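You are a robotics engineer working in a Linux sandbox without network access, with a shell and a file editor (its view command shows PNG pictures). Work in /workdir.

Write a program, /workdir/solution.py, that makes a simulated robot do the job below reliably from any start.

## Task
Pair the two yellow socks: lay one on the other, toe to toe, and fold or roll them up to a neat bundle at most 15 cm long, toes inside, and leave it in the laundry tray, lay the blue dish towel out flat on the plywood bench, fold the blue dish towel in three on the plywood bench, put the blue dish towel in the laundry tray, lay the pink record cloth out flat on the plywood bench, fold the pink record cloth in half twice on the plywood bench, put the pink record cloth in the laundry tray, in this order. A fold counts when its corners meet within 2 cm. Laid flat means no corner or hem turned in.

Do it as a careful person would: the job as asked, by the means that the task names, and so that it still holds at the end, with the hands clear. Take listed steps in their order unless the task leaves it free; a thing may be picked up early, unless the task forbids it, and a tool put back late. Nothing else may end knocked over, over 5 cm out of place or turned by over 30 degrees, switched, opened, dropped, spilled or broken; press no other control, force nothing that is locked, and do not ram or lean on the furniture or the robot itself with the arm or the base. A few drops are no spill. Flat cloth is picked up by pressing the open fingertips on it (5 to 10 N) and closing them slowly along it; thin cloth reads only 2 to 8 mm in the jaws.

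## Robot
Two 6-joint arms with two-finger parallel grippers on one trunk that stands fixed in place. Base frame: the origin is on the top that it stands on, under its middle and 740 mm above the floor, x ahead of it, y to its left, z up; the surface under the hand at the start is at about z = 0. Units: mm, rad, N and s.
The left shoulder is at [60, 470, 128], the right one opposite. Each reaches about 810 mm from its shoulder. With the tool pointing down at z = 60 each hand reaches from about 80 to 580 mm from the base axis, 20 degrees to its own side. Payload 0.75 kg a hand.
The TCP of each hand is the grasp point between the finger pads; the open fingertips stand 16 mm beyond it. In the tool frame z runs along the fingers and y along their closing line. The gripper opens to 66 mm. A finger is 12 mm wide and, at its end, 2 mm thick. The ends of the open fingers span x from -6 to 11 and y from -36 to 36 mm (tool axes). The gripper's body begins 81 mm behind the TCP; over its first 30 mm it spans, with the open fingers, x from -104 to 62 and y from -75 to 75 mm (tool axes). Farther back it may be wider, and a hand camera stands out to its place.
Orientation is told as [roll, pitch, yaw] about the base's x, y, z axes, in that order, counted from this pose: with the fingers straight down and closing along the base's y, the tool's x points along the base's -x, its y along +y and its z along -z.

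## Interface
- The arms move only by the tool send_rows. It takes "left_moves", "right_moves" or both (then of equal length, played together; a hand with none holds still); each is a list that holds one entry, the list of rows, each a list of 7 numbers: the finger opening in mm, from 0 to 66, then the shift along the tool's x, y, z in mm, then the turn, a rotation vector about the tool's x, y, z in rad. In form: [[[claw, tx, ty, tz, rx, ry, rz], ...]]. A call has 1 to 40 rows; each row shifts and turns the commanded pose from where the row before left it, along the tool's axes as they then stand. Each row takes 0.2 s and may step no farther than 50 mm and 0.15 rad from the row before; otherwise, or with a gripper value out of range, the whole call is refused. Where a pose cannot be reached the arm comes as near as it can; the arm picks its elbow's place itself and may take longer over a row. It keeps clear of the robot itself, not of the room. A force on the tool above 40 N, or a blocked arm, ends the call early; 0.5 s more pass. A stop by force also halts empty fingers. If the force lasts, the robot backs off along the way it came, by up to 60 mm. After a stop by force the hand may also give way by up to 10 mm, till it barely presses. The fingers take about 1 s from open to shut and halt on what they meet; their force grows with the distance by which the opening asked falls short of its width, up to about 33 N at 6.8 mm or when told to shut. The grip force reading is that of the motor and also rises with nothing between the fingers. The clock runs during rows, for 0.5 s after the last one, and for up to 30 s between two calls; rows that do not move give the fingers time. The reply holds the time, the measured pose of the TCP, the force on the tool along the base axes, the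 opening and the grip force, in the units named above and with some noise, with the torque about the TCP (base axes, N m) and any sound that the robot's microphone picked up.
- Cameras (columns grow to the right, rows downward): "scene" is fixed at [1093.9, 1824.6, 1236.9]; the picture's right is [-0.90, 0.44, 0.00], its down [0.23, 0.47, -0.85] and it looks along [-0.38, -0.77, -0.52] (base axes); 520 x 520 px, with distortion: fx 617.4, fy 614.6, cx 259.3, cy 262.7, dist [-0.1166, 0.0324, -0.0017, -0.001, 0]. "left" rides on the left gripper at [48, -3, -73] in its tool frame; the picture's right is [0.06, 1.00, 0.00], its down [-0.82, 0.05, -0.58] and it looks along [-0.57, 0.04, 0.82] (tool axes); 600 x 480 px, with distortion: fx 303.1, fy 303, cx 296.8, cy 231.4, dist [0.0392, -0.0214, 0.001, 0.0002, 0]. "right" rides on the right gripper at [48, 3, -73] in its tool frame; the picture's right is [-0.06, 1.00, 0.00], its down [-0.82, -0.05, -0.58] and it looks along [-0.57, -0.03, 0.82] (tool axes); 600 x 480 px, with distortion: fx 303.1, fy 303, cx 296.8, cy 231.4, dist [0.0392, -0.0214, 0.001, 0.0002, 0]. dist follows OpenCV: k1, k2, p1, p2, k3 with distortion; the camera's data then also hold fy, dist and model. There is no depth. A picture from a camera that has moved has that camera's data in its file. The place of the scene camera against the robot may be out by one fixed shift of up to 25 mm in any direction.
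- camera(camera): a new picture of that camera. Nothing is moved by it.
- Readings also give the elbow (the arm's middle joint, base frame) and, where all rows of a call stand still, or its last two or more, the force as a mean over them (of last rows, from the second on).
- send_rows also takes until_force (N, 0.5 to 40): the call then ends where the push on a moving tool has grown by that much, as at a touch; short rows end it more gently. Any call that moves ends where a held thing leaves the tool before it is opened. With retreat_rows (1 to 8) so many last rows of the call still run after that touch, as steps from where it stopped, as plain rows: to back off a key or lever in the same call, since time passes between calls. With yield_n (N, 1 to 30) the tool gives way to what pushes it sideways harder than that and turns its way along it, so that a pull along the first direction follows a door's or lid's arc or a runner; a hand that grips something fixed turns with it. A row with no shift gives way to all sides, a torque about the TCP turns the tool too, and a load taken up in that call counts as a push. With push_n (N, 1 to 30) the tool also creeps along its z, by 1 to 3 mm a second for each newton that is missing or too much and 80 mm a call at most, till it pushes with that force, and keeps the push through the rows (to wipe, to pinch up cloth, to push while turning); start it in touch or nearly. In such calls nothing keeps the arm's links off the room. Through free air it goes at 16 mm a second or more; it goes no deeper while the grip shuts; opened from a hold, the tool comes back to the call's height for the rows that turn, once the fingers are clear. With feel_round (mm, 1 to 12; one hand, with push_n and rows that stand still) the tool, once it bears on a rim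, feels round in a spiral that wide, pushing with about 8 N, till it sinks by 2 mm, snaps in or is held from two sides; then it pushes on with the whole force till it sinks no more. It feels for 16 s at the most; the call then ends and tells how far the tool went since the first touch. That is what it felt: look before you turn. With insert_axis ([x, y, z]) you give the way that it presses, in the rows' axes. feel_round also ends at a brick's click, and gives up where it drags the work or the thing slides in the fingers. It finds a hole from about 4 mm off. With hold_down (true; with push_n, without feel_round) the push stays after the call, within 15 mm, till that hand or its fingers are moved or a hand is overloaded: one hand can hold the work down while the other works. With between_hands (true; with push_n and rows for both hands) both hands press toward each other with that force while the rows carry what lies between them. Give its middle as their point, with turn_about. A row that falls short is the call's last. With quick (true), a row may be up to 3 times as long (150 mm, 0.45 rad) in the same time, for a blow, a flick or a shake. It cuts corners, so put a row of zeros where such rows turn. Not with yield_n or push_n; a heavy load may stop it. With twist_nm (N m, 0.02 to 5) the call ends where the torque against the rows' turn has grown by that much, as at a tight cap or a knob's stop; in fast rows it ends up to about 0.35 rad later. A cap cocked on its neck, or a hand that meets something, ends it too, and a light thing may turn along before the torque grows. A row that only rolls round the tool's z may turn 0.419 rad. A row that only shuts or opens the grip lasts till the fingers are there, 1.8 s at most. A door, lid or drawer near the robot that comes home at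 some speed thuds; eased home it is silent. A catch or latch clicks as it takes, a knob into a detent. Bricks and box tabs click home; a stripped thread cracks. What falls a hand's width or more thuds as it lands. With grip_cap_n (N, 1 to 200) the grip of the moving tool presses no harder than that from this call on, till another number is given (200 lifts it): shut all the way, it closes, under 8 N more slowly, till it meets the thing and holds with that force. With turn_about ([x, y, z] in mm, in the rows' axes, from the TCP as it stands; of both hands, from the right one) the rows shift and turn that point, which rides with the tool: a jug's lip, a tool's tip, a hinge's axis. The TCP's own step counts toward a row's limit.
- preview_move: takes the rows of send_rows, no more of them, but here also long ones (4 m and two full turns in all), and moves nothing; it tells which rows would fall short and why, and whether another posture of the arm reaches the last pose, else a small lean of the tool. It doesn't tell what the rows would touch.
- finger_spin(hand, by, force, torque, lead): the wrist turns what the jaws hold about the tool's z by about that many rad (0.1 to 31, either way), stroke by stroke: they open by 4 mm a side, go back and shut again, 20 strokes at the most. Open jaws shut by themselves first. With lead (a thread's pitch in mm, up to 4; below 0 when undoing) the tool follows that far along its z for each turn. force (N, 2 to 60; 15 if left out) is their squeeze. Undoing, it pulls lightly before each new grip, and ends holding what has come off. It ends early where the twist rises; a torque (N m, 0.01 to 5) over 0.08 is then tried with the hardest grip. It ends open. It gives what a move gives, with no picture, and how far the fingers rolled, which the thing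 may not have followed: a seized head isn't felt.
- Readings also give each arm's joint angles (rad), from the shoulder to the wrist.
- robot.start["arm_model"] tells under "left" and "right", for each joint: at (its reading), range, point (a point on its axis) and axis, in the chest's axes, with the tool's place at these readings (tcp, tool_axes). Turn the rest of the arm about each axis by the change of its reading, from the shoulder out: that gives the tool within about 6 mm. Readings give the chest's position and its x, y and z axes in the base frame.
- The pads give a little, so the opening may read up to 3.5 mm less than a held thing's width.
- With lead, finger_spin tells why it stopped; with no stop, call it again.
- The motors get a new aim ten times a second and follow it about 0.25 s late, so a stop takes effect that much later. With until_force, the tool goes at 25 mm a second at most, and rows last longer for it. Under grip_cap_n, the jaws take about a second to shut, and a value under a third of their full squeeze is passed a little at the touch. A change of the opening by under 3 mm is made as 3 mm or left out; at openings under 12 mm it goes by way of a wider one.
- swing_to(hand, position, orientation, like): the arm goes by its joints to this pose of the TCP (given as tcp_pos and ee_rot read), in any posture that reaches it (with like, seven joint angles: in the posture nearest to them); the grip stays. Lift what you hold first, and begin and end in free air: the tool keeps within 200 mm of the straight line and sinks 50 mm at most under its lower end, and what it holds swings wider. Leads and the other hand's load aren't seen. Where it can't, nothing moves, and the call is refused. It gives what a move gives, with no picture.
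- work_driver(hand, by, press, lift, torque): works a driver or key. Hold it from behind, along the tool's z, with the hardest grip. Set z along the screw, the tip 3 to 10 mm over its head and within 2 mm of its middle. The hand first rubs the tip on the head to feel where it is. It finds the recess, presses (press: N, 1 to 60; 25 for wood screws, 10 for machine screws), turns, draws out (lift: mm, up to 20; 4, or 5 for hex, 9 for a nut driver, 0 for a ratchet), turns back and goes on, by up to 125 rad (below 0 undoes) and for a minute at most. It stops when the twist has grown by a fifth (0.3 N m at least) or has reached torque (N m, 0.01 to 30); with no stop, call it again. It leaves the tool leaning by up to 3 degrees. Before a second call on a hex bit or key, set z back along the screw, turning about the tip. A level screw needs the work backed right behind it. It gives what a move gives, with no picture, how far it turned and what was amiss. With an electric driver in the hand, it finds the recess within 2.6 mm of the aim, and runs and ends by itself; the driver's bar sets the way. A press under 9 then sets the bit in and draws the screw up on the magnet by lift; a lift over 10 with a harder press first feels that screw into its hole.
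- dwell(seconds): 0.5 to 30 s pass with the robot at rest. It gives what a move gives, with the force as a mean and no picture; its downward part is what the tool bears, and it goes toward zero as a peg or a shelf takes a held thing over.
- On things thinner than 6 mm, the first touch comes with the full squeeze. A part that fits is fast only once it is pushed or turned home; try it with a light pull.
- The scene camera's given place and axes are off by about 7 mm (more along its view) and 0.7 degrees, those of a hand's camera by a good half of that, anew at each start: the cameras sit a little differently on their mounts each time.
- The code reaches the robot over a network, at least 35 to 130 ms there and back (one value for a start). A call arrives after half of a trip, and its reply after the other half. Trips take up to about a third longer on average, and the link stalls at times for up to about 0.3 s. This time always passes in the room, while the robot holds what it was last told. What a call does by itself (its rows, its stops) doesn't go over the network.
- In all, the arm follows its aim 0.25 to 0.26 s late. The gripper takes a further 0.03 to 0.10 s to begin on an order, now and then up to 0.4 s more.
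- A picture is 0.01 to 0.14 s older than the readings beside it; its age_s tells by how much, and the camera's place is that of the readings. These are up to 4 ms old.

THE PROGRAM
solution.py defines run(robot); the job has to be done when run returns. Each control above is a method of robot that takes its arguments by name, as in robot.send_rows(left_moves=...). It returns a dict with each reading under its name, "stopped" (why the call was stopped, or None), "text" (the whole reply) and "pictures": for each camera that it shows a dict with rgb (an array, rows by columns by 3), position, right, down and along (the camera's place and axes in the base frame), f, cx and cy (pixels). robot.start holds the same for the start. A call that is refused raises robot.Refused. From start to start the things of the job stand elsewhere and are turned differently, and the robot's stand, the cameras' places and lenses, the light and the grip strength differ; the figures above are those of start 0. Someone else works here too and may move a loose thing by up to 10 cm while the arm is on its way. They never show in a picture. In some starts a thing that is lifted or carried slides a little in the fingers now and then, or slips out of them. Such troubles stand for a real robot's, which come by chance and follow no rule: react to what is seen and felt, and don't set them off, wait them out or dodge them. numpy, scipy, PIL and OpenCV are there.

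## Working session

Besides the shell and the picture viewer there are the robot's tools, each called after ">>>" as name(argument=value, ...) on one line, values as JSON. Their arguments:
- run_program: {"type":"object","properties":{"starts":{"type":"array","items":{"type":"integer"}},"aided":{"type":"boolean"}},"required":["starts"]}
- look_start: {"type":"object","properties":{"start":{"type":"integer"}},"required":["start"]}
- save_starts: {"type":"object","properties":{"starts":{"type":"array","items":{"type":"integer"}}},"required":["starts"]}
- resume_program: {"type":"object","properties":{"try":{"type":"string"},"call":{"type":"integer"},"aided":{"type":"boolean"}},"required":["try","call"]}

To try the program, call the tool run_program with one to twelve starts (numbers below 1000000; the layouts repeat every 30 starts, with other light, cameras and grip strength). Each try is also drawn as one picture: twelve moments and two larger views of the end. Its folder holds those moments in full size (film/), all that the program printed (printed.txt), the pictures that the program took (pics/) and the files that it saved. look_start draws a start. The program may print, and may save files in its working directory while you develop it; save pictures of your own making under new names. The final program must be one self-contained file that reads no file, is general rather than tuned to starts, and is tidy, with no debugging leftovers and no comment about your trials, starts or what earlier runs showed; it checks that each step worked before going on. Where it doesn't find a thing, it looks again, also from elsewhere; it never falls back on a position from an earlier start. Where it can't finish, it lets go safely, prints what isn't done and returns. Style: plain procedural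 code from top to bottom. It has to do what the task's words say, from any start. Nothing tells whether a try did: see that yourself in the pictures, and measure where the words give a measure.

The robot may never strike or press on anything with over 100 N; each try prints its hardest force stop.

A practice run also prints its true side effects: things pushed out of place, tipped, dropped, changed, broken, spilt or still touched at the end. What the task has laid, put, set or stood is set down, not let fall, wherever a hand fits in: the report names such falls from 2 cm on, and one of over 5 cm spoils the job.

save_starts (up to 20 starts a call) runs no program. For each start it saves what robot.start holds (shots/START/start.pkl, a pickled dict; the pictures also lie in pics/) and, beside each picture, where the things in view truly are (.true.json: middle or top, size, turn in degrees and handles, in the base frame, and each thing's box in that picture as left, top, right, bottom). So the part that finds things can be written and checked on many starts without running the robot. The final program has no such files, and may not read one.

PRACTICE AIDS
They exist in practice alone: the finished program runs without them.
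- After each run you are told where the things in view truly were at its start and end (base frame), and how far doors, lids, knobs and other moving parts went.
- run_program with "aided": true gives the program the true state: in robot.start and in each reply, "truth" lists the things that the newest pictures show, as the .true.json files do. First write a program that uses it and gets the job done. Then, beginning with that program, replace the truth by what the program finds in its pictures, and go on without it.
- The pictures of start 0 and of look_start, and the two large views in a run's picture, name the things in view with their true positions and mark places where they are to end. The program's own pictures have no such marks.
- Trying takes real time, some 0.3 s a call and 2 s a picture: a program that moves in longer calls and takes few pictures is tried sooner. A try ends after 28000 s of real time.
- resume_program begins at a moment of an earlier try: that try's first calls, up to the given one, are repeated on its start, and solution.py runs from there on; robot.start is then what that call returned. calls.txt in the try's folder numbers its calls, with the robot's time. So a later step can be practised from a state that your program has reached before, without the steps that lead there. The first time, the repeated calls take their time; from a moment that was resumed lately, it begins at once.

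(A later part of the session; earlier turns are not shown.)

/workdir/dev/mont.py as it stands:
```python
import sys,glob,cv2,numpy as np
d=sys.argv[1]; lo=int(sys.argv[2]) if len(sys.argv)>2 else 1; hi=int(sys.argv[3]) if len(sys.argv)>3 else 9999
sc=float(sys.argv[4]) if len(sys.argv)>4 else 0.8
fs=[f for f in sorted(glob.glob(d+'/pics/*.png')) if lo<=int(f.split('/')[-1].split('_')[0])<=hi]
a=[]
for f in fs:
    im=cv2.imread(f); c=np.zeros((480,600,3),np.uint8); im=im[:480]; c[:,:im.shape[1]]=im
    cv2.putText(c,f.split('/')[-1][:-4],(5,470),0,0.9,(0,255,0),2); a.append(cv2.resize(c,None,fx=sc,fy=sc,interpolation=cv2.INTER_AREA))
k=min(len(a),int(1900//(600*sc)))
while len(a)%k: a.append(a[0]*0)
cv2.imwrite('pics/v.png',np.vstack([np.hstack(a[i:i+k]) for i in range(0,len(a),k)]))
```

>>> run_program(starts=[1,5,7,9,10,3], aided=true)

```text
start 1: the program ran to its end; ended at 22 s after 42 calls; force stops 0; side effects: none; picture: runs/006_start1/film.png
truly, at the start (base frame, mm): wash tray top [484.0, 447.0, 4.0], turned 89.0 degrees; yellow sock middle [315.0, 64.0, 3.0], its own corners (two of the hem, then the upper outer ends) [[381.0, -108.0, 6.0], [232.0, 45.0, 2.0], [302.0, 258.0, 2.0], [372.0, 230.0, 6.0]], the middle of its top edge [330.0, 37.0, 2.0], 100% lying open; yellow sock middle [182.0, 188.0, 14.0], its own corners (two of the hem, then the upper outer ends) [[134.0, 213.0, 8.0], [235.0, 166.0, 1.0], [249.0, 213.0, 2.0], [240.0, 151.0, 13.0]], the middle of its top edge [151.0, 176.0, 22.0], 38% lying open; blue dish towel middle [578.0, -303.0, 24.0], its own corners [[550.0, -447.0, 1.0], [510.0, -336.0, 1.0], [518.0, -180.0, 1.0], [544.0, -315.0, 45.0]], 21% lying open; plywood bench top [310.0, 50.0, 0.0], turned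 90.0 degrees; pink record cloth middle [273.0, -266.0, 16.0], its own corners [[313.0, -353.0, 1.0], [290.0, -291.0, 1.0], [306.0, -155.0, 1.0], [298.0, -281.0, 20.0]], 26% lying open; laundry tray middle [484.0, 447.0, 18.0], turned 89.0 degrees
truly, at the end (base frame, mm): wash tray top [484.0, 447.0, 4.0], turned 89.0 degrees; yellow sock middle [315.0, 64.0, 3.0], its own corners (two of the hem, then the upper outer ends) [[381.0, -108.0, 6.0], [232.0, 45.0, 2.0], [302.0, 258.0, 2.0], [372.0, 230.0, 6.0]], the middle of its top edge [330.0, 37.0, 2.0], 100% lying open; yellow sock middle [182.0, 188.0, 14.0], its own corners (two of the hem, then the upper outer ends) [[134.0, 213.0, 8.0], [235.0, 166.0, 1.0], [249.0, 213.0, 2.0], [240.0, 151.0, 13.0]], the middle of its top edge [151.0, 176.0, 22.0], 38% lying open; blue dish towel middle [578.0, -303.0, 24.0], its own corners [[550.0, -447.0, 1.0], [510.0, -336.0, 1.0], [518.0, -180.0, 1.0], [544.0, -315.0, 45.0]], 21% lying open; plywood bench top [310.0, 50.0, 0.0], turned 90.0 degrees; pink record cloth middle [273.0, -266.0, 16.0], its own corners [[313.0, -353.0, 1.0], [290.0, -291.0, 1.0], [306.0, -155.0, 1.0], [298.0, -281.0, 20.0]], 26% lying open
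.309] F [-6.6, 2.3, -2.8] op 66.1 0.1 d [-0.9  5.7 -1.3]
    right [470.0, -263.6, 234.0] [0.386, -0.044, 0.311] F [-6.7, -2.4, -3.4] op 66.1 0.1 d [ 0.8 -1.6 -0.3]
[23] cam left 1.8
[24] cam right 1.2
[25] go n=2 {'quick': True} real=2.2 t=12.9 stop=None []
    left [485.0, 323.1, 270.4] [0.325, -0.232, -0.208] F [6.3, -3.6, 1.2] op 66.1 0.0 d [ 2.  -4.4 -8.5]
    right [486.3, -319.8, 271.2] [-0.335, -0.235, 0.208] F [7.2, 4.3, 2.6] op 66.1 0.1 d [ 3.3  7.7 -7.7]
[26] go n=1 {} real=1.8 t=13.7 stop=None []
    left [485.8, 325.5, 271.5] [0.337, -0.236, -0.208] F [6.0, -3.6, 2.5] op 66.1 0.0 d [ 2.8 -2.  -7.4]
    right [487.2, -322.2, 272.1] [-0.347, -0.239, 0.208] F [8.3, 3.4, 1.8] op 66.1 0.0 d [ 4.2  5.3 -6.8]
[27] cam left 1.8
[28] cam right 1.3
[29] go n=2 {'quick': True} real=2.2 t=14.9 stop=None []
    left [546.9, 207.8, 167.0] [0.01, -0.174, -0.494] F [-6.9, 4.6, -2.1] op 66.1 0.1 d [-1.2  4.5  0.1]
    right [545.9, -204.3, 166.9] [-0.018, -0.175, 0.501] F [-7.1, -4.8, -2.4] op 66.1 0.0 d [-2.2 -1.   0. ]
[30] cam left 1.3
[31] cam right 1.3
[32] go n=4 {'quick': True} real=3.7 t=16.5 stop=None []
    left [352.7, 413.7, 261.5] [0.138, -0.422, -0.531] F [2.3, 0.1, 2.8] op 66.1 0.0 d [5.1 2.  0.8]
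    right [349.4, -405.9, 261.3] [-0.145, -0.419, 0.53] F [2.8, 1.1, 1.1] op 66.1 0.1 d [1.8 5.8 0.6]
[33] go n=1 {} real=1.5 t=17.2 stop=None []
    left [351.5, 414.2, 260.5] [0.133, -0.419, -0.53] F [4.1, -1.0, 1.6] op 66.1 0.1 d [ 3.9  2.5 -0.2]
    right [347.9, -406.3, 259.6] [-0.143, -0.415, 0.531] F [4.4, 1.8, 2.3] op 66.1 0.1 d [ 0.3  5.4 -1.1]
[34] cam left 1.9
[35] cam right 1.2
[36] go n=4 {'quick': True} real=3.1 t=19.1 stop=None []
    left [428.1, 223.2, 491.4] [-0.736, 0.022, 0.989] F [-5.1, 4.4, -8.9] op 66.1 0.1 d [-0.5  5.3 -0.9]
    right [427.9, -212.6, 493.2] [0.738, 0.01, -0.989] F [-4.1, -4.1, -7.6] op 66.1 0.1 d [-0.7  5.3  0.9]
[37] cam left 1.4
[38] cam right 1.5
[39] go n=3 {'quick': True} real=2.5 t=20.6 stop=None []
    left [413.7, 172.1, 503.6] [-0.262, 0.799, 2.08] F [3.7, -3.7, 8.5] op 66.1 0.1 d [ 1.4 -1.2 -2.9]
    right [415.8, -166.8, 498.8] [0.267, 0.784, -2.079] F [4.8, 3.0, 5.7] op 66.1 0.1 d [ 3.5  6.5 -7.7]
[40] go n=1 {} real=1.3 t=21.4 stop=None []
    left [413.7, 172.1, 503.6] [-0.262, 0.799, 2.08] F [3.6, -2.2, 4.6] op 66.1 0.1 d [ 1.4 -1.2 -2.9]
    right [415.7, -167.0, 499.0] [0.265, 0.786, -2.082] F [4.0, 2.5, 2.6] op 66.1 0.1 d [ 3.4  6.3 -7.5]
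[41] cam left 1.4
[42] cam right 1.6
1798183459.1712728

start 5: the program ran to its end; ended at 22 s after 42 calls; force stops 0; side effects: none; picture: runs/006_start5/film.png
truly, at the start (base frame, mm): wash tray top [443.0, 432.0, 4.0], turned 87.0 degrees; yellow sock middle [524.0, 21.0, 3.0], its own corners (two of the hem, then the upper outer ends) [[427.0, 178.0, 6.0], [602.0, 54.0, 2.0], [572.0, -168.0, 3.0], [498.0, -154.0, 6.0]], the middle of its top edge [505.0, 44.0, 2.0], 100% lying open; yellow sock middle [117.0, 182.0, 14.0], its own corners (two of the hem, then the upper outer ends) [[78.0, 221.0, 8.0], [160.0, 144.0, 1.0], [188.0, 186.0, 2.0], [160.0, 129.0, 13.0]], the middle of its top edge [83.0, 180.0, 22.0], 37% lying open; blue dish towel middle [528.0, -303.0, 24.0], its own corners [[500.0, -447.0, 1.0], [460.0, -336.0, 1.0], [468.0, -180.0, 1.0], [494.0, -315.0, 45.0]], 21% lying open; plywood bench top [260.0, 50.0, 0.0], turned 90.0 degrees; pink record cloth middle [261.0, -319.0, 17.0], its own corners [[316.0, -392.0, 1.0], [273.0, -332.0, 1.0], [293.0, -203.0, 1.0], [304.0, -331.0, 21.0]], 26% lying open; laundry tray middle [443.0, 432.0, 18.0], turned 87.0 degrees
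truly, at the end (base frame, mm): wash tray top [443.0, 432.0, 4.0], turned 87.0 degrees; yellow sock middle [524.0, 21.0, 3.0], its own corners (two of the hem, then the upper outer ends) [[427.0, 178.0, 6.0], [602.0, 54.0, 2.0], [572.0, -168.0, 3.0], [498.0, -154.0, 6.0]], the middle of its top edge [505.0, 44.0, 2.0], 100% lying open; yellow sock middle [117.0, 182.0, 14.0], its own corners (two of the hem, then the upper outer ends) [[78.0, 221.0, 8.0], [160.0, 144.0, 1.0], [188.0, 186.0, 2.0], [160.0, 129.0, 13.0]], the middle of its top edge [83.0, 180.0, 22.0], 37% lying open; blue dish towel middle [528.0, -303.0, 24.0], its own corners [[500.0, -447.0, 1.0], [460.0, -336.0, 1.0], [468.0, -180.0, 1.0], [494.0, -315.0, 45.0]], 21% lying open; plywood bench top [260.0, 50.0, 0.0], turned 90.0 degrees; pink record cloth middle [261.0, -319.0, 17.0], its own corners [[316.0, -392.0, 1.0], [273.0, -332.0, 1.0], [293.0, -203.0, 1.0], [304.0, -331.0, 21.0]], 26% lying open
] F [-6.5, 1.9, -3.4] op 66.1 0.1 d [-0.3  3.2 -0.9]
    right [470.5, -264.2, 234.0] [0.384, -0.04, 0.311] F [-6.4, -2.1, -2.7] op 66.1 0.1 d [ 1.3 -2.2 -0.3]
[23] cam left 1.8
[24] cam right 1.3
[25] go n=2 {'quick': True} real=2.8 t=13.2 stop=None []
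    left [485.1, 324.4, 271.9] [0.342, -0.228, -0.211] F [6.0, -3.5, 0.7] op 66.1 0.0 d [ 2.1 -3.1 -7. ]
    right [486.2, -323.4, 272.7] [-0.344, -0.241, 0.206] F [7.2, 2.8, 1.7] op 66.1 0.1 d [ 3.2  4.1 -6.2]
[26] go n=1 {} real=1.5 t=14.0 stop=None []
    left [484.7, 325.5, 271.6] [0.346, -0.231, -0.206] F [8.1, -4.0, 3.6] op 66.1 0.1 d [ 1.7 -2.  -7.3]
    right [485.6, -324.4, 272.8] [-0.347, -0.237, 0.206] F [4.4, 1.7, -0.9] op 66.1 0.0 d [ 2.6  3.1 -6.1]
[27] cam left 1.9
[28] cam right 1.5
[29] go n=2 {'quick': True} real=2.5 t=15.1 stop=None []
    left [544.3, 206.7, 166.3] [0.01, -0.173, -0.497] F [-6.9, 4.1, -1.8] op 66.1 0.0 d [-3.8  3.4 -0.6]
    right [545.5, -206.5, 170.0] [-0.019, -0.18, 0.503] F [-7.5, -4.1, -2.2] op 66.1 0.1 d [-2.6 -3.2  3.1]
[30] cam left 1.2
[31] cam right 1.3
[32] go n=4 {'quick': True} real=2.5 t=16.7 stop=None []
    left [351.1, 410.3, 261.3] [0.142, -0.419, -0.532] F [1.7, -0.8, 1.7] op 66.1 0.1 d [ 3.5 -1.4  0.6]
    right [350.2, -407.0, 262.0] [-0.147, -0.421, 0.534] F [3.7, 1.9, 1.5] op 66.1 0.0 d [2.6 4.7 1.3]
[33] go n=1 {} real=1.4 t=17.5 stop=None []
    left [349.9, 410.5, 260.6] [0.138, -0.417, -0.532] F [4.5, -0.8, 0.5] op 66.1 0.2 d [ 2.3 -1.2 -0.1]
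    right [349.0, -407.1, 261.0] [-0.143, -0.417, 0.534] F [4.3, 1.2, 1.2] op 66.1 0.1 d [1.4 4.6 0.3]
[34] cam left 2.0
[35] cam right 1.5
[36] go n=4 {'quick': True} real=3.4 t=19.4 stop=None []
    left [426.8, 214.4, 492.4] [-0.735, 0.016, 0.988] F [-4.3, 3.5, -7.7] op 66.1 0.1 d [-1.8 -3.5  0.1]
    right [426.1, -216.5, 493.2] [0.74, 0.011, -0.988] F [-4.7, -3.4, -8.3] op 66.1 0.1 d [-2.5  1.4  0.9]
[37] cam left 1.4
[38] cam right 1.5
[39] go n=3 {'quick': True} real=2.3 t=20.8 stop=None []
    left [416.8, 166.0, 498.6] [-0.258, 0.787, 2.084] F [6.7, -6.3, 8.6] op 66.1 0.1 d [ 4.5 -7.3 -7.9]
    right [414.0, -169.2, 501.3] [0.269, 0.791, -2.075] F [5.4, 3.2, 7.7] op 66.1 0.1 d [ 1.7  4.1 -5.2]
[40] go n=1 {} real=1.6 t=21.8 stop=None []
    left [416.9, 166.1, 498.3] [-0.256, 0.789, 2.087] F [6.1, -5.1, 9.1] op 66.1 0.0 d [ 4.6 -7.2 -8.2]
    right [414.1, -169.3, 501.4] [0.271, 0.791, -2.075] F [4.1, 4.6, 7.4] op 66.1 0.1 d [ 1.8  4.  -5.1]
[41] cam left 1.4
[42] cam right 1.2
1798183457.2303097

start 7: the program ran to its end; ended at 21 s after 42 calls; force stops 0; side effects: none; picture: runs/006_start7/film.png
truly, at the start (base frame, mm): wash tray top [501.0, 439.0, 4.0], turned 95.0 degrees; yellow sock middle [525.0, 51.0, 3.0], its own corners (two of the hem, then the upper outer ends) [[610.0, 216.0, 6.0], [445.0, 77.0, 2.0], [493.0, -142.0, 3.0], [566.0, -121.0, 6.0]], the middle of its top edge [543.0, 75.0, 2.0], 100% lying open; yellow sock middle [211.0, 156.0, 14.0], its own corners (two of the hem, then the upper outer ends) [[163.0, 184.0, 7.0], [262.0, 130.0, 1.0], [279.0, 177.0, 2.0], [266.0, 115.0, 13.0]], the middle of its top edge [179.0, 146.0, 22.0], 38% lying open; blue dish towel middle [578.0, -303.0, 24.0],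 its own corners [[550.0, -447.0, 1.0], [510.0, -336.0, 1.0], [518.0, -180.0, 1.0], [544.0, -315.0, 45.0]], 21% lying open; plywood bench top [310.0, 50.0, 0.0], turned 90.0 degrees; pink record cloth middle [358.0, -278.0, 14.0], its own corners [[409.0, -364.0, 1.0], [386.0, -307.0, 1.0], [420.0, -170.0, 1.0], [344.0, -284.0, 41.0]], 31% lying open; laundry tray middle [501.0, 439.0, 18.0], turned 95.0 degrees
truly, at the end (base frame, mm): wash tray top [501.0, 439.0, 4.0], turned 95.0 degrees; yellow sock middle [525.0, 51.0, 3.0], its own corners (two of the hem, then the upper outer ends) [[610.0, 216.0, 6.0], [445.0, 77.0, 2.0], [493.0, -142.0, 3.0], [566.0, -121.0, 6.0]], the middle of its top edge [543.0, 75.0, 2.0], 100% lying open; yellow sock middle [211.0, 156.0, 14.0], its own corners (two of the hem, then the upper outer ends) [[163.0, 184.0, 7.0], [262.0, 130.0, 1.0], [279.0, 177.0, 2.0], [266.0, 115.0, 13.0]], the middle of its top edge [179.0, 146.0, 22.0], 38% lying open; blue dish towel middle [578.0, -303.0, 24.0], its own corners [[550.0, -447.0, 1.0], [510.0, -336.0, 1.0], [518.0, -180.0, 1.0], [544.0, -315.0, 45.0]], 21% lying open; plywood bench top [310.0, 50.0, 0.0], turned 90.0 degrees; pink record cloth middle [358.0, -278.0, 14.0], its own corners [[409.0, -364.0, 1.0], [386.0, -307.0, 1.0], [420.0, -170.0, 1.0], [344.0, -284.0, 41.0]], 31% lying open
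 [-6.7, 3.3, -3.0] op 66.0 0.0 d [ 2.2  1.5 -1. ]
    right [471.9, -266.6, 234.3] [0.389, -0.043, 0.311] F [-7.0, -2.7, -3.1] op 66.0 0.1 d [ 2.7 -4.6  0. ]
[23] cam left 2.1
[24] cam right 1.3
[25] go n=2 {'quick': True} real=1.8 t=12.9 stop=None []
    left [485.1, 321.8, 270.0] [0.323, -0.232, -0.202] F [7.5, -3.5, 2.4] op 66.0 0.0 d [ 2.1 -5.7 -8.9]
    right [487.6, -324.5, 272.8] [-0.335, -0.23, 0.209] F [6.3, 3.1, 1.1] op 66.0 0.1 d [ 4.6  3.  -6.1]
[26] go n=1 {} real=1.4 t=13.6 stop=None []
    left [486.1, 324.4, 270.7] [0.335, -0.236, -0.203] F [6.9, -2.4, 1.9] op 66.0 0.0 d [ 3.1 -3.1 -8.2]
    right [488.1, -327.4, 274.0] [-0.351, -0.234, 0.206] F [4.7, 2.5, 0.9] op 66.0 0.1 d [ 5.1  0.1 -4.9]
[27] cam left 1.6
[28] cam right 1.6
[29] go n=2 {'quick': True} real=2.3 t=14.9 stop=None []
    left [547.7, 203.5, 164.9] [0.0, -0.183, -0.497] F [-9.2, 4.2, -2.8] op 66.0 0.1 d [-0.4  0.2 -2. ]
    right [547.7, -204.6, 163.7] [-0.012, -0.179, 0.501] F [-8.0, -5.6, -2.1] op 66.0 0.0 d [-0.4 -1.3 -3.2]
[30] cam left 1.5
[31] cam right 1.3
[32] go n=4 {'quick': True} real=2.5 t=16.4 stop=None []
    left [352.2, 413.5, 257.5] [0.134, -0.421, -0.527] F [2.8, -0.6, 2.3] op 66.0 0.1 d [ 4.6  1.8 -3.2]
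    right [349.4, -408.3, 260.3] [-0.145, -0.424, 0.538] F [2.5, 0.4, 3.0] op 66.0 0.1 d [ 1.8  3.4 -0.4]
[33] go n=1 {} real=1.4 t=17.2 stop=None []
    left [350.1, 413.4, 256.2] [0.131, -0.419, -0.527] F [3.2, -0.8, 3.0] op 66.0 0.0 d [ 2.5  1.7 -4.5]
    right [347.8, -408.3, 259.1] [-0.141, -0.42, 0.537] F [2.8, 0.7, 1.5] op 66.0 0.1 d [ 0.2  3.4 -1.6]
[34] cam left 2.0
[35] cam right 1.4
[36] go n=4 {'quick': True} real=2.8 t=18.9 stop=None []
    left [428.8, 218.6, 490.4] [-0.738, 0.023, 0.985] F [-3.1, 3.5, -7.5] op 66.0 0.1 d [ 0.2  0.7 -1.9]
    right [426.5, -216.4, 492.3] [0.733, 0.012, -0.985] F [-2.7, -2.5, -5.3] op 66.0 0.1 d [-2.1  1.5  0. ]
[37] cam left 1.5
[38] cam right 1.6
[39] go n=3 {'quick': True} real=2.9 t=20.4 stop=None []
    left [416.6, 171.0, 499.2] [-0.25, 0.794, 2.091] F [6.3, -5.2, 8.8] op 66.0 0.1 d [ 4.3 -2.3 -7.3]
    right [415.1, -167.8, 499.0] [0.262, 0.787, -2.088] F [6.2, 4.4, 8.3] op 66.0 0.0 d [ 2.8  5.5 -7.5]
[40] go n=1 {} real=1.4 t=21.1 stop=None []
    left [416.3, 171.2, 499.4] [-0.25, 0.796, 2.091] F [6.6, -5.2, 9.6] op 66.0 0.1 d [ 4.  -2.1 -7.1]
    right [415.1, -167.9, 499.1] [0.263, 0.787, -2.088] F [5.3, 3.6, 9.0] op 66.0 0.0 d [ 2.8  5.4 -7.4]
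[41] cam left 1.4
[42] cam right 1.6
1798183455.4585717

start 9: the program ran to its end; ended at 26 s after 42 calls; force stops 0; side effects: none; picture: runs/006_start9/film.png
truly, at the start (base frame, mm): wash tray top [444.0, 451.0, 4.0], turned 97.0 degrees; yellow sock middle [315.0, 40.0, 3.0], its own corners (two of the hem, then the upper outer ends) [[404.0, -123.0, 6.0], [235.0, 13.0, 2.0], [280.0, 232.0, 2.0], [353.0, 213.0, 6.0]], the middle of its top edge [333.0, 16.0, 2.0], 100% lying open; yellow sock middle [212.0, 234.0, 14.0], its own corners (two of the hem, then the upper outer ends) [[172.0, 271.0, 8.0], [256.0, 197.0, 1.0], [283.0, 239.0, 2.0], [257.0, 182.0, 13.0]], the middle of its top edge [178.0, 231.0, 22.0], 38% lying open; blue dish towel middle [578.0, -303.0, 24.0], its own corners [[550.0, -447.0, 1.0], [510.0, -336.0, 1.0], [518.0, -180.0, 1.0], [544.0, -315.0, 45.0]], 21% lying open; plywood bench top [310.0, 50.0, 0.0], turned 90.0 degrees; pink record cloth middle [341.0, -262.0, 16.0], its own corners [[390.0, -341.0, 1.0], [353.0, -278.0, 1.0], [363.0, -149.0, 1.0], [358.0, -271.0, 32.0]], 26% lying open; laundry tray middle [444.0, 451.0, 18.0], turned 97.0 degrees; teal mailer left inner wall middle [300.0, -428.0, -168.0], turned to 0.0 degrees (shut 90.0, open 0.0); teal mailer left front ear middle [381.0, -353.0, -168.0], turned to -0.0 degrees (shut 90.0, open 0.0); teal mailer left wall top middle [300.0, -396.0, -168.0], turned to 0.0 degrees (shut 90.0, open 0.0); teal mailer left outer wall middle [300.0, -363.0, -168.0], turned to -0.0 degrees (shut 90.0, open 0.0); teal mailer left back ear middle [219.0, -353.0, -168.0], turned to 0.0 degrees (shut 90.0, open 0.0); teal mailer front wall middle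 [382.0, -250.0, -168.0], turned to 0.0 degrees (shut 90.0, open 0.0); teal mailer middle [300.0, -250.0, -168.0], turned 90.0 degrees
truly, at the end (base frame, mm): wash tray top [444.0, 451.0, 4.0], turned 97.0 degrees; yellow sock middle [315.0, 40.0, 3.0], its own corners (two of the hem, then the upper outer ends) [[404.0, -123.0, 6.0], [235.0, 13.0, 2.0], [280.0, 232.0, 2.0], [353.0, 213.0, 6.0]], the middle of its top edge [333.0, 16.0, 2.0], 100% lying open; yellow sock middle [212.0, 234.0, 14.0], its own corners (two of the hem, then the upper outer ends) [[172.0, 271.0, 8.0], [256.0, 197.0, 1.0], [283.0, 239.0, 2.0], [257.0, 182.0, 13.0]], the middle of its top edge [178.0, 231.0, 22.0], 38% lying open; blue dish towel middle [578.0, -303.0, 24.0], its own corners [[550.0, -447.0, 1.0], [510.0, -336.0, 1.0], [518.0, -180.0, 1.0], [544.0, -315.0, 45.0]], 21% lying open; plywood bench top [310.0, 50.0, 0.0], turned 90.0 degrees; pink record cloth middle [341.0, -262.0, 16.0], its own corners [[390.0, -341.0, 1.0], [353.0, -278.0, 1.0], [363.0, -149.0, 1.0], [358.0, -271.0, 32.0]], 26% lying open
truly, parts that move: teal mailer left inner wall turns from 90 (shut) to 0 (open) degrees: 0 at the start, 0 to 0 on the way, 0 at the end; teal mailer left front ear turns from 90 (shut) to 0 (open) degrees: -0 at the start, -0 to -0 on the way, -0 at the end; teal mailer left wall top turns from 90 (shut) to 0 (open) degrees: 0 at the start, 0 to 0 on the way, 0 at the end; teal mailer left outer wall turns from 90 (shut) to 0 (open) degrees: -0 at the start, -0 to -0 on the way, -0 at the end; teal mailer left back ear turns from 90 (shut) to 0 (open) degrees: 0 at the start, 0 to 0 on the way, 0 at the end; teal mailer front wall turns from 90 (shut) to 0 (open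) degrees: 0 at the start, 0 to 0 on the way, 0 at the end; teal mailer right front ear turns from 90 (shut) to 0 (open) degrees: -0 at the start, -0 to -0 on the way, -0 at the end; teal mailer right outer wall turns from 90 (shut) to 0 (open) degrees: -0 at the start, -0 to -0 on the way, -0 at the end
] F [-6.3, 2.3, -2.9] op 66.0 0.1 d [-0.1  2.6 -2.3]
    right [468.0, -266.3, 233.2] [0.382, -0.044, 0.311] F [-6.5, -2.3, -3.1] op 66.0 0.0 d [-1.2 -4.3 -1.1]
[23] cam left 1.6
[24] cam right 1.5
[25] go n=2 {'quick': True} real=2.4 t=15.3 stop=None []
    left [487.3, 322.4, 269.2] [0.327, -0.23, -0.209] F [6.8, -2.9, 1.5] op 66.0 0.1 d [ 4.3 -5.1 -9.7]
    right [484.6, -324.3, 271.9] [-0.333, -0.234, 0.21] F [7.2, 4.9, 2.7] op 66.0 0.1 d [ 1.6  3.2 -7. ]
[26] go n=1 {} real=1.7 t=16.2 stop=None []
    left [488.1, 324.5, 270.0] [0.341, -0.232, -0.209] F [6.5, -2.5, 1.7] op 66.0 0.0 d [ 5.1 -3.  -8.9]
    right [485.6, -326.8, 273.2] [-0.351, -0.239, 0.208] F [8.4, 3.9, 4.1] op 66.0 0.1 d [ 2.6  0.7 -5.7]
[27] cam left 1.9
[28] cam right 1.5
[29] go n=2 {'quick': True} real=2.1 t=17.8 stop=None []
    left [546.5, 204.6, 165.0] [0.004, -0.178, -0.495] F [-8.0, 4.1, -2.2] op 66.0 0.1 d [-1.6  1.3 -1.9]
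    right [545.3, -202.6, 166.0] [-0.014, -0.18, 0.501] F [-8.6, -4.5, -1.6] op 66.0 0.0 d [-2.8  0.7 -0.9]
[30] cam left 1.4
[31] cam right 1.5
[32] go n=4 {'quick': True} real=2.6 t=19.6 stop=None []
    left [348.3, 410.8, 259.6] [0.136, -0.42, -0.527] F [2.6, -0.8, 1.5] op 66.0 0.1 d [ 0.7 -0.9 -1.1]
    right [350.4, -412.6, 261.5] [-0.145, -0.422, 0.532] F [2.4, 1.0, 2.0] op 66.0 0.1 d [ 2.8 -0.9  0.8]
[33] go n=1 {} real=1.5 t=20.4 stop=None []
    left [346.4, 410.7, 258.8] [0.133, -0.419, -0.527] F [3.8, -1.3, 1.3] op 66.0 0.1 d [-1.2 -1.  -1.9]
    right [349.1, -412.2, 260.4] [-0.141, -0.419, 0.532] F [3.4, 1.2, 1.9] op 66.0 0.2 d [ 1.5 -0.5 -0.3]
[34] cam left 1.6
[35] cam right 1.4
[36] go n=4 {'quick': True} real=3.9 t=22.9 stop=None []
    left [427.3, 213.9, 496.0] [-0.749, 0.021, 0.99] F [-2.4, 2.4, -3.4] op 66.0 0.1 d [-1.3 -4.   3.7]
    right [427.1, -217.9, 492.4] [0.735, 0.012, -0.991] F [2.8, 0.8, 5.7] op 66.0 0.0 d [-1.5 -0.   0.1]
[37] cam left 2.2
[38] cam right 1.6
[39] go n=3 {'quick': True} real=3.9 t=24.7 stop=None []
    left [417.0, 167.8, 500.1] [-0.257, 0.792, 2.089] F [6.2, -4.5, 8.7] op 66.0 0.1 d [ 4.7 -5.5 -6.4]
    right [416.1, -168.1, 498.9] [0.269, 0.789, -2.081] F [7.2, 5.5, 9.4] op 66.0 0.0 d [ 3.8  5.2 -7.6]
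[40] go n=1 {} real=1.5 t=25.6 stop=None []
    left [417.0, 167.9, 500.1] [-0.257, 0.792, 2.089] F [5.7, -5.3, 8.6] op 66.0 0.0 d [ 4.7 -5.4 -6.4]
    right [415.7, -168.3, 498.6] [0.269, 0.787, -2.08] F [6.5, 5.6, 9.0] op 66.0 0.0 d [ 3.4  5.  -7.9]
[41] cam left 1.4
[42] cam right 1.6
1798183465.4363577

start 10: the program ran to its end; ended at 24 s after 42 calls; force stops 0; side effects: none; picture: runs/006_start10/film.png
truly, at the start (base frame, mm): wash tray top [456.0, 435.0, 4.0], turned 86.0 degrees; yellow sock middle [525.0, 50.0, 3.0], its own corners (two of the hem, then the upper outer ends) [[597.0, -121.0, 6.0], [443.0, 30.0, 2.0], [507.0, 245.0, 3.0], [578.0, 218.0, 6.0]], the middle of its top edge [540.0, 25.0, 2.0], 100% lying open; yellow sock middle [237.0, 147.0, 14.0], its own corners (two of the hem, then the upper outer ends) [[184.0, 162.0, 8.0], [293.0, 135.0, 1.0], [298.0, 185.0, 2.0], [301.0, 122.0, 13.0]], the middle of its top edge [209.0, 130.0, 22.0], 38% lying open; blue dish towel middle [583.0, -313.0, 23.0], its own corners [[538.0, -447.0, 11.0], [513.0, -333.0, 1.0], [519.0, -211.0, 1.0], [560.0, -325.0, 29.0]], 22% lying open; plywood bench top [310.0, 50.0, 0.0], turned 90.0 degrees; pink record cloth middle [363.0, -304.0, 16.0], its own corners [[433.0, -381.0, 1.0], [389.0, -321.0, 1.0], [408.0, -197.0, 1.0], [407.0, -308.0, 18.0]], 29% lying open; laundry tray middle [456.0, 435.0, 18.0], turned 86.0 degrees
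truly, at the end (base frame, mm): wash tray top [456.0, 435.0, 4.0], turned 86.0 degrees; yellow sock middle [525.0, 50.0, 3.0], its own corners (two of the hem, then the upper outer ends) [[597.0, -121.0, 6.0], [443.0, 30.0, 2.0], [507.0, 245.0, 3.0], [578.0, 218.0, 6.0]], the middle of its top edge [540.0, 25.0, 2.0], 100% lying open; yellow sock middle [237.0, 147.0, 14.0], its own corners (two of the hem, then the upper outer ends) [[184.0, 162.0, 8.0], [293.0, 135.0, 1.0], [298.0, 185.0, 2.0], [301.0, 122.0, 13.0]], the middle of its top edge [209.0, 130.0, 22.0], 38% lying open; blue dish towel middle [583.0, -313.0, 23.0], its own corners [[538.0, -447.0, 11.0], [513.0, -333.0, 1.0], [519.0, -211.0, 1.0], [560.0, -325.0, 29.0]], 22% lying open; plywood bench top [310.0, 50.0, 0.0], turned 90.0 degrees; pink record cloth middle [363.0, -304.0, 16.0], its own corners [[433.0, -381.0, 1.0], [389.0, -321.0, 1.0], [408.0, -197.0, 1.0], [407.0, -308.0, 18.0]], 29% lying open
6.4, 1.7, -2.5] op 66.0 0.1 d [ 1.7  3.2 -3.3]
    right [470.9, -267.9, 233.1] [0.382, -0.04, 0.309] F [-7.2, -3.3, -2.5] op 66.0 0.0 d [ 1.7 -5.9 -1.2]
[23] cam left 1.5
[24] cam right 1.5
[25] go n=2 {'quick': True} real=1.4 t=14.7 stop=None []
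    left [485.8, 323.2, 268.5] [0.327, -0.23, -0.206] F [7.9, -4.5, 3.5] op 66.0 0.0 d [  2.8  -4.3 -10.4]
    right [486.8, -323.8, 272.2] [-0.332, -0.234, 0.206] F [6.7, 3.6, 2.0] op 66.0 0.2 d [ 3.8  3.7 -6.7]
[26] go n=1 {} real=1.3 t=15.5 stop=None []
    left [486.6, 325.7, 269.3] [0.339, -0.234, -0.204] F [8.2, -3.5, 3.2] op 66.0 0.2 d [ 3.6 -1.8 -9.6]
    right [487.3, -326.4, 273.4] [-0.347, -0.237, 0.206] F [7.4, 3.2, 2.6] op 66.0 0.0 d [ 4.3  1.1 -5.5]
[27] cam left 2.0
[28] cam right 1.5
[29] go n=2 {'quick': True} real=1.9 t=16.9 stop=None []
    left [542.8, 206.9, 162.1] [0.009, -0.174, -0.496] F [-6.8, 3.1, -2.4] op 66.0 0.0 d [-5.3  3.6 -4.8]
    right [544.9, -205.8, 164.3] [-0.016, -0.173, 0.499] F [-8.2, -4.4, -2.7] op 66.0 0.1 d [-3.2 -2.5 -2.6]
[30] cam left 1.4
[31] cam right 1.2
[32] go n=4 {'quick': True} real=1.9 t=18.7 stop=None []
    left [353.3, 410.7, 259.7] [0.139, -0.42, -0.534] F [2.6, -0.7, 1.2] op 66.0 0.0 d [ 5.7 -1.  -1. ]
    right [350.3, -410.9, 261.5] [-0.148, -0.423, 0.534] F [3.0, 1.5, 2.2] op 66.0 0.1 d [2.7 0.8 0.8]
[33] go n=1 {} real=1.0 t=19.5 stop=None []
    left [352.2, 411.0, 258.5] [0.136, -0.419, -0.534] F [4.4, -1.0, 1.8] op 66.0 0.1 d [ 4.6 -0.7 -2.2]
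    right [348.8, -411.1, 260.3] [-0.145, -0.419, 0.534] F [4.4, 1.3, 2.1] op 66.0 0.1 d [ 1.2  0.6 -0.4]
[34] cam left 1.5
[35] cam right 1.6
[36] go n=4 {'quick': True} real=2.1 t=21.5 stop=None []
    left [429.1, 218.5, 488.9] [-0.732, 0.018, 0.984] F [-3.5, 2.9, -6.6] op 66.0 0.1 d [ 0.5  0.6 -3.4]
    right [430.1, -215.7, 489.8] [0.731, 0.012, -0.984] F [-4.4, -2.5, -7.3] op 66.0 0.1 d [ 1.5  2.2 -2.5]
[37] cam left 2.1
[38] cam right 1.4
[39] go n=3 {'quick': True} real=2.4 t=23.0 stop=None []
    left [418.4, 169.5, 498.0] [-0.256, 0.785, 2.084] F [6.2, -5.2, 7.7] op 66.0 0.1 d [ 6.1 -3.8 -8.5]
    right [415.6, -167.5, 497.8] [0.265, 0.791, -2.08] F [5.8, 6.1, 10.2] op 66.0 0.1 d [ 3.3  5.8 -8.7]
[40] go n=1 {} real=1.4 t=23.9 stop=None []
    left [418.2, 170.3, 498.8] [-0.255, 0.789, 2.092] F [6.6, -4.7, 8.7] op 66.0 0.1 d [ 5.9 -3.  -7.7]
    right [415.8, -167.5, 497.7] [0.263, 0.79, -2.084] F [6.5, 5.6, 10.5] op 66.0 0.1 d [ 3.5  5.8 -8.8]
[41] cam left 1.3
[42] cam right 1.3
1798183442.9909623

start 3: the program ran to its end; ended at 24 s after 42 calls; force stops 0; side effects: none; picture: runs/006_start3/film.png
truly, at the start (base frame, mm): wash tray top [482.0, 432.0, 4.0], turned 89.0 degrees; yellow sock middle [574.0, 20.0, 3.0], its own corners (two of the hem, then the upper outer ends) [[475.0, 176.0, 6.0], [652.0, 54.0, 2.0], [625.0, -168.0, 3.0], [550.0, -154.0, 6.0]], the middle of its top edge [554.0, 43.0, 2.0], 100% lying open; yellow sock middle [196.0, 193.0, 14.0], its own corners (two of the hem, then the upper outer ends) [[148.0, 222.0, 7.0], [247.0, 167.0, 1.0], [264.0, 214.0, 2.0], [251.0, 152.0, 13.0]], the middle of its top edge [164.0, 183.0, 22.0], 38% lying open; blue dish towel middle [578.0, -303.0, 24.0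], its own corners [[550.0, -447.0, 1.0], [510.0, -336.0, 1.0], [518.0, -180.0, 1.0], [544.0, -315.0, 45.0]], 21% lying open; plywood bench top [310.0, 50.0, 0.0], turned 90.0 degrees; pink record cloth middle [342.0, -282.0, 15.0], its own corners [[399.0, -364.0, 1.0], [377.0, -295.0, 1.0], [386.0, -165.0, 1.0], [351.0, -285.0, 37.0]], 32% lying open; laundry tray middle [482.0, 432.0, 18.0], turned 89.0 degrees
truly, at the end (base frame, mm): wash tray top [482.0, 432.0, 4.0], turned 89.0 degrees; yellow sock middle [574.0, 20.0, 3.0], its own corners (two of the hem, then the upper outer ends) [[475.0, 176.0, 6.0], [652.0, 54.0, 2.0], [625.0, -168.0, 3.0], [550.0, -154.0, 6.0]], the middle of its top edge [554.0, 43.0, 2.0], 100% lying open; yellow sock middle [196.0, 193.0, 14.0], its own corners (two of the hem, then the upper outer ends) [[148.0, 222.0, 7.0], [247.0, 167.0, 1.0], [264.0, 214.0, 2.0], [251.0, 152.0, 13.0]], the middle of its top edge [164.0, 183.0, 22.0], 38% lying open; blue dish towel middle [578.0, -303.0, 24.0], its own corners [[550.0, -447.0, 1.0], [510.0, -336.0, 1.0], [518.0, -180.0, 1.0], [544.0, -315.0, 45.0]], 21% lying open; plywood bench top [310.0, 50.0, 0.0], turned 90.0 degrees; pink record cloth middle [342.0, -282.0, 15.0], its own corners [[399.0, -364.0, 1.0], [377.0, -295.0, 1.0], [386.0, -165.0, 1.0], [351.0, -285.0, 37.0]], 32% lying open
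truly, parts that move: teal mailer left inner wall turns from 90 (shut) to 0 (open) degrees: 0 at the start, 0 to 0 on the way, 0 at the end
.5, 2.9, -3.4] op 65.9 0.1 d [-3.   3.2 -1.6]
    right [468.9, -269.1, 233.3] [0.403, -0.045, 0.309] F [-7.4, -2.9, -4.0] op 65.9 0.4 d [-0.3 -7.1 -1. ]
[23] cam left 1.4
[24] cam right 1.5
[25] go n=2 {'quick': True} real=2.7 t=15.2 stop=None []
    left [483.6, 321.9, 268.9] [0.33, -0.227, -0.21] F [3.4, -2.0, -1.1] op 65.9 0.0 d [  0.6  -5.6 -10. ]
    right [485.5, -326.4, 271.7] [-0.311, -0.234, 0.206] F [8.1, 3.8, 3.4] op 65.9 0.2 d [ 2.5  1.1 -7.2]
[26] go n=1 {} real=2.2 t=16.0 stop=None []
    left [484.7, 324.4, 270.3] [0.345, -0.23, -0.209] F [2.3, -0.8, -1.5] op 65.9 0.1 d [ 1.7 -3.1 -8.6]
    right [486.3, -328.8, 272.9] [-0.324, -0.237, 0.206] F [7.3, 4.0, 3.0] op 65.9 0.2 d [ 3.3 -1.3 -6. ]
[27] cam left 1.4
[28] cam right 1.6
[29] go n=2 {'quick': True} real=2.0 t=17.3 stop=None []
    left [545.2, 207.2, 167.0] [0.007, -0.175, -0.497] F [-8.5, 3.3, -1.9] op 65.9 0.0 d [-2.9  3.9  0.1]
    right [541.8, -205.0, 167.1] [0.005, -0.181, 0.498] F [-8.4, -4.6, -2.8] op 65.9 0.1 d [-6.3 -1.7  0.2]
[30] cam left 1.6
[31] cam right 1.2
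[32] go n=4 {'quick': True} real=2.9 t=19.0 stop=None []
    left [351.6, 411.1, 260.9] [0.133, -0.417, -0.531] F [4.8, -0.2, 2.6] op 65.9 0.0 d [ 4.  -0.6  0.2]
    right [348.6, -412.3, 258.8] [-0.126, -0.425, 0.525] F [4.0, 1.4, 2.6] op 65.9 0.1 d [ 1.  -0.6 -1.9]
[33] go n=1 {} real=1.4 t=19.8 stop=None []
    left [350.5, 411.4, 260.6] [0.132, -0.419, -0.531] F [4.2, -2.0, 2.7] op 65.9 0.0 d [ 2.9 -0.3 -0.1]
    right [348.3, -412.4, 258.0] [-0.126, -0.424, 0.525] F [3.9, 1.8, 2.8] op 65.9 0.1 d [ 0.7 -0.7 -2.7]
[34] cam left 1.5
[35] cam right 1.8
[36] go n=4 {'quick': True} real=3.1 t=21.8 stop=None []
    left [431.1, 219.9, 490.1] [-0.74, 0.025, 0.988] F [-5.7, 3.3, -9.1] op 65.9 0.1 d [ 2.5  2.  -2.2]
    right [428.4, -225.5, 494.0] [0.745, 0.035, -0.99] F [-5.3, -3.5, -9.0] op 65.9 0.1 d [-0.2 -7.6  1.7]
[37] cam left 1.3
[38] cam right 1.5
[39] go n=3 {'quick': True} real=2.2 t=23.2 stop=None []
    left [416.4, 171.3, 498.7] [-0.258, 0.793, 2.082] F [6.9, -5.1, 10.3] op 65.9 0.1 d [ 4.1 -2.  -7.8]
    right [415.0, -176.5, 504.4] [0.244, 0.803, -2.093] F [4.0, 2.5, 5.5] op 65.9 0.1 d [ 2.7 -3.2 -2.1]
[40] go n=1 {} real=2.1 t=24.0 stop=None []
    left [417.4, 171.2, 499.5] [-0.26, 0.798, 2.087] F [6.8, -4.1, 9.8] op 65.9 0.0 d [ 5.1 -2.1 -7. ]
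    right [416.5, -175.5, 503.7] [0.245, 0.805, -2.094] F [7.0, 4.4, 9.1] op 65.9 0.0 d [ 4.2 -2.2 -2.8]
[41] cam left 1.4
[42] cam right 1.4
1798183462.140922
```

```bash
cd /workdir; python3 dev/mont.py runs/006_start9 1 999 0.52
```

```text
(no output)
```

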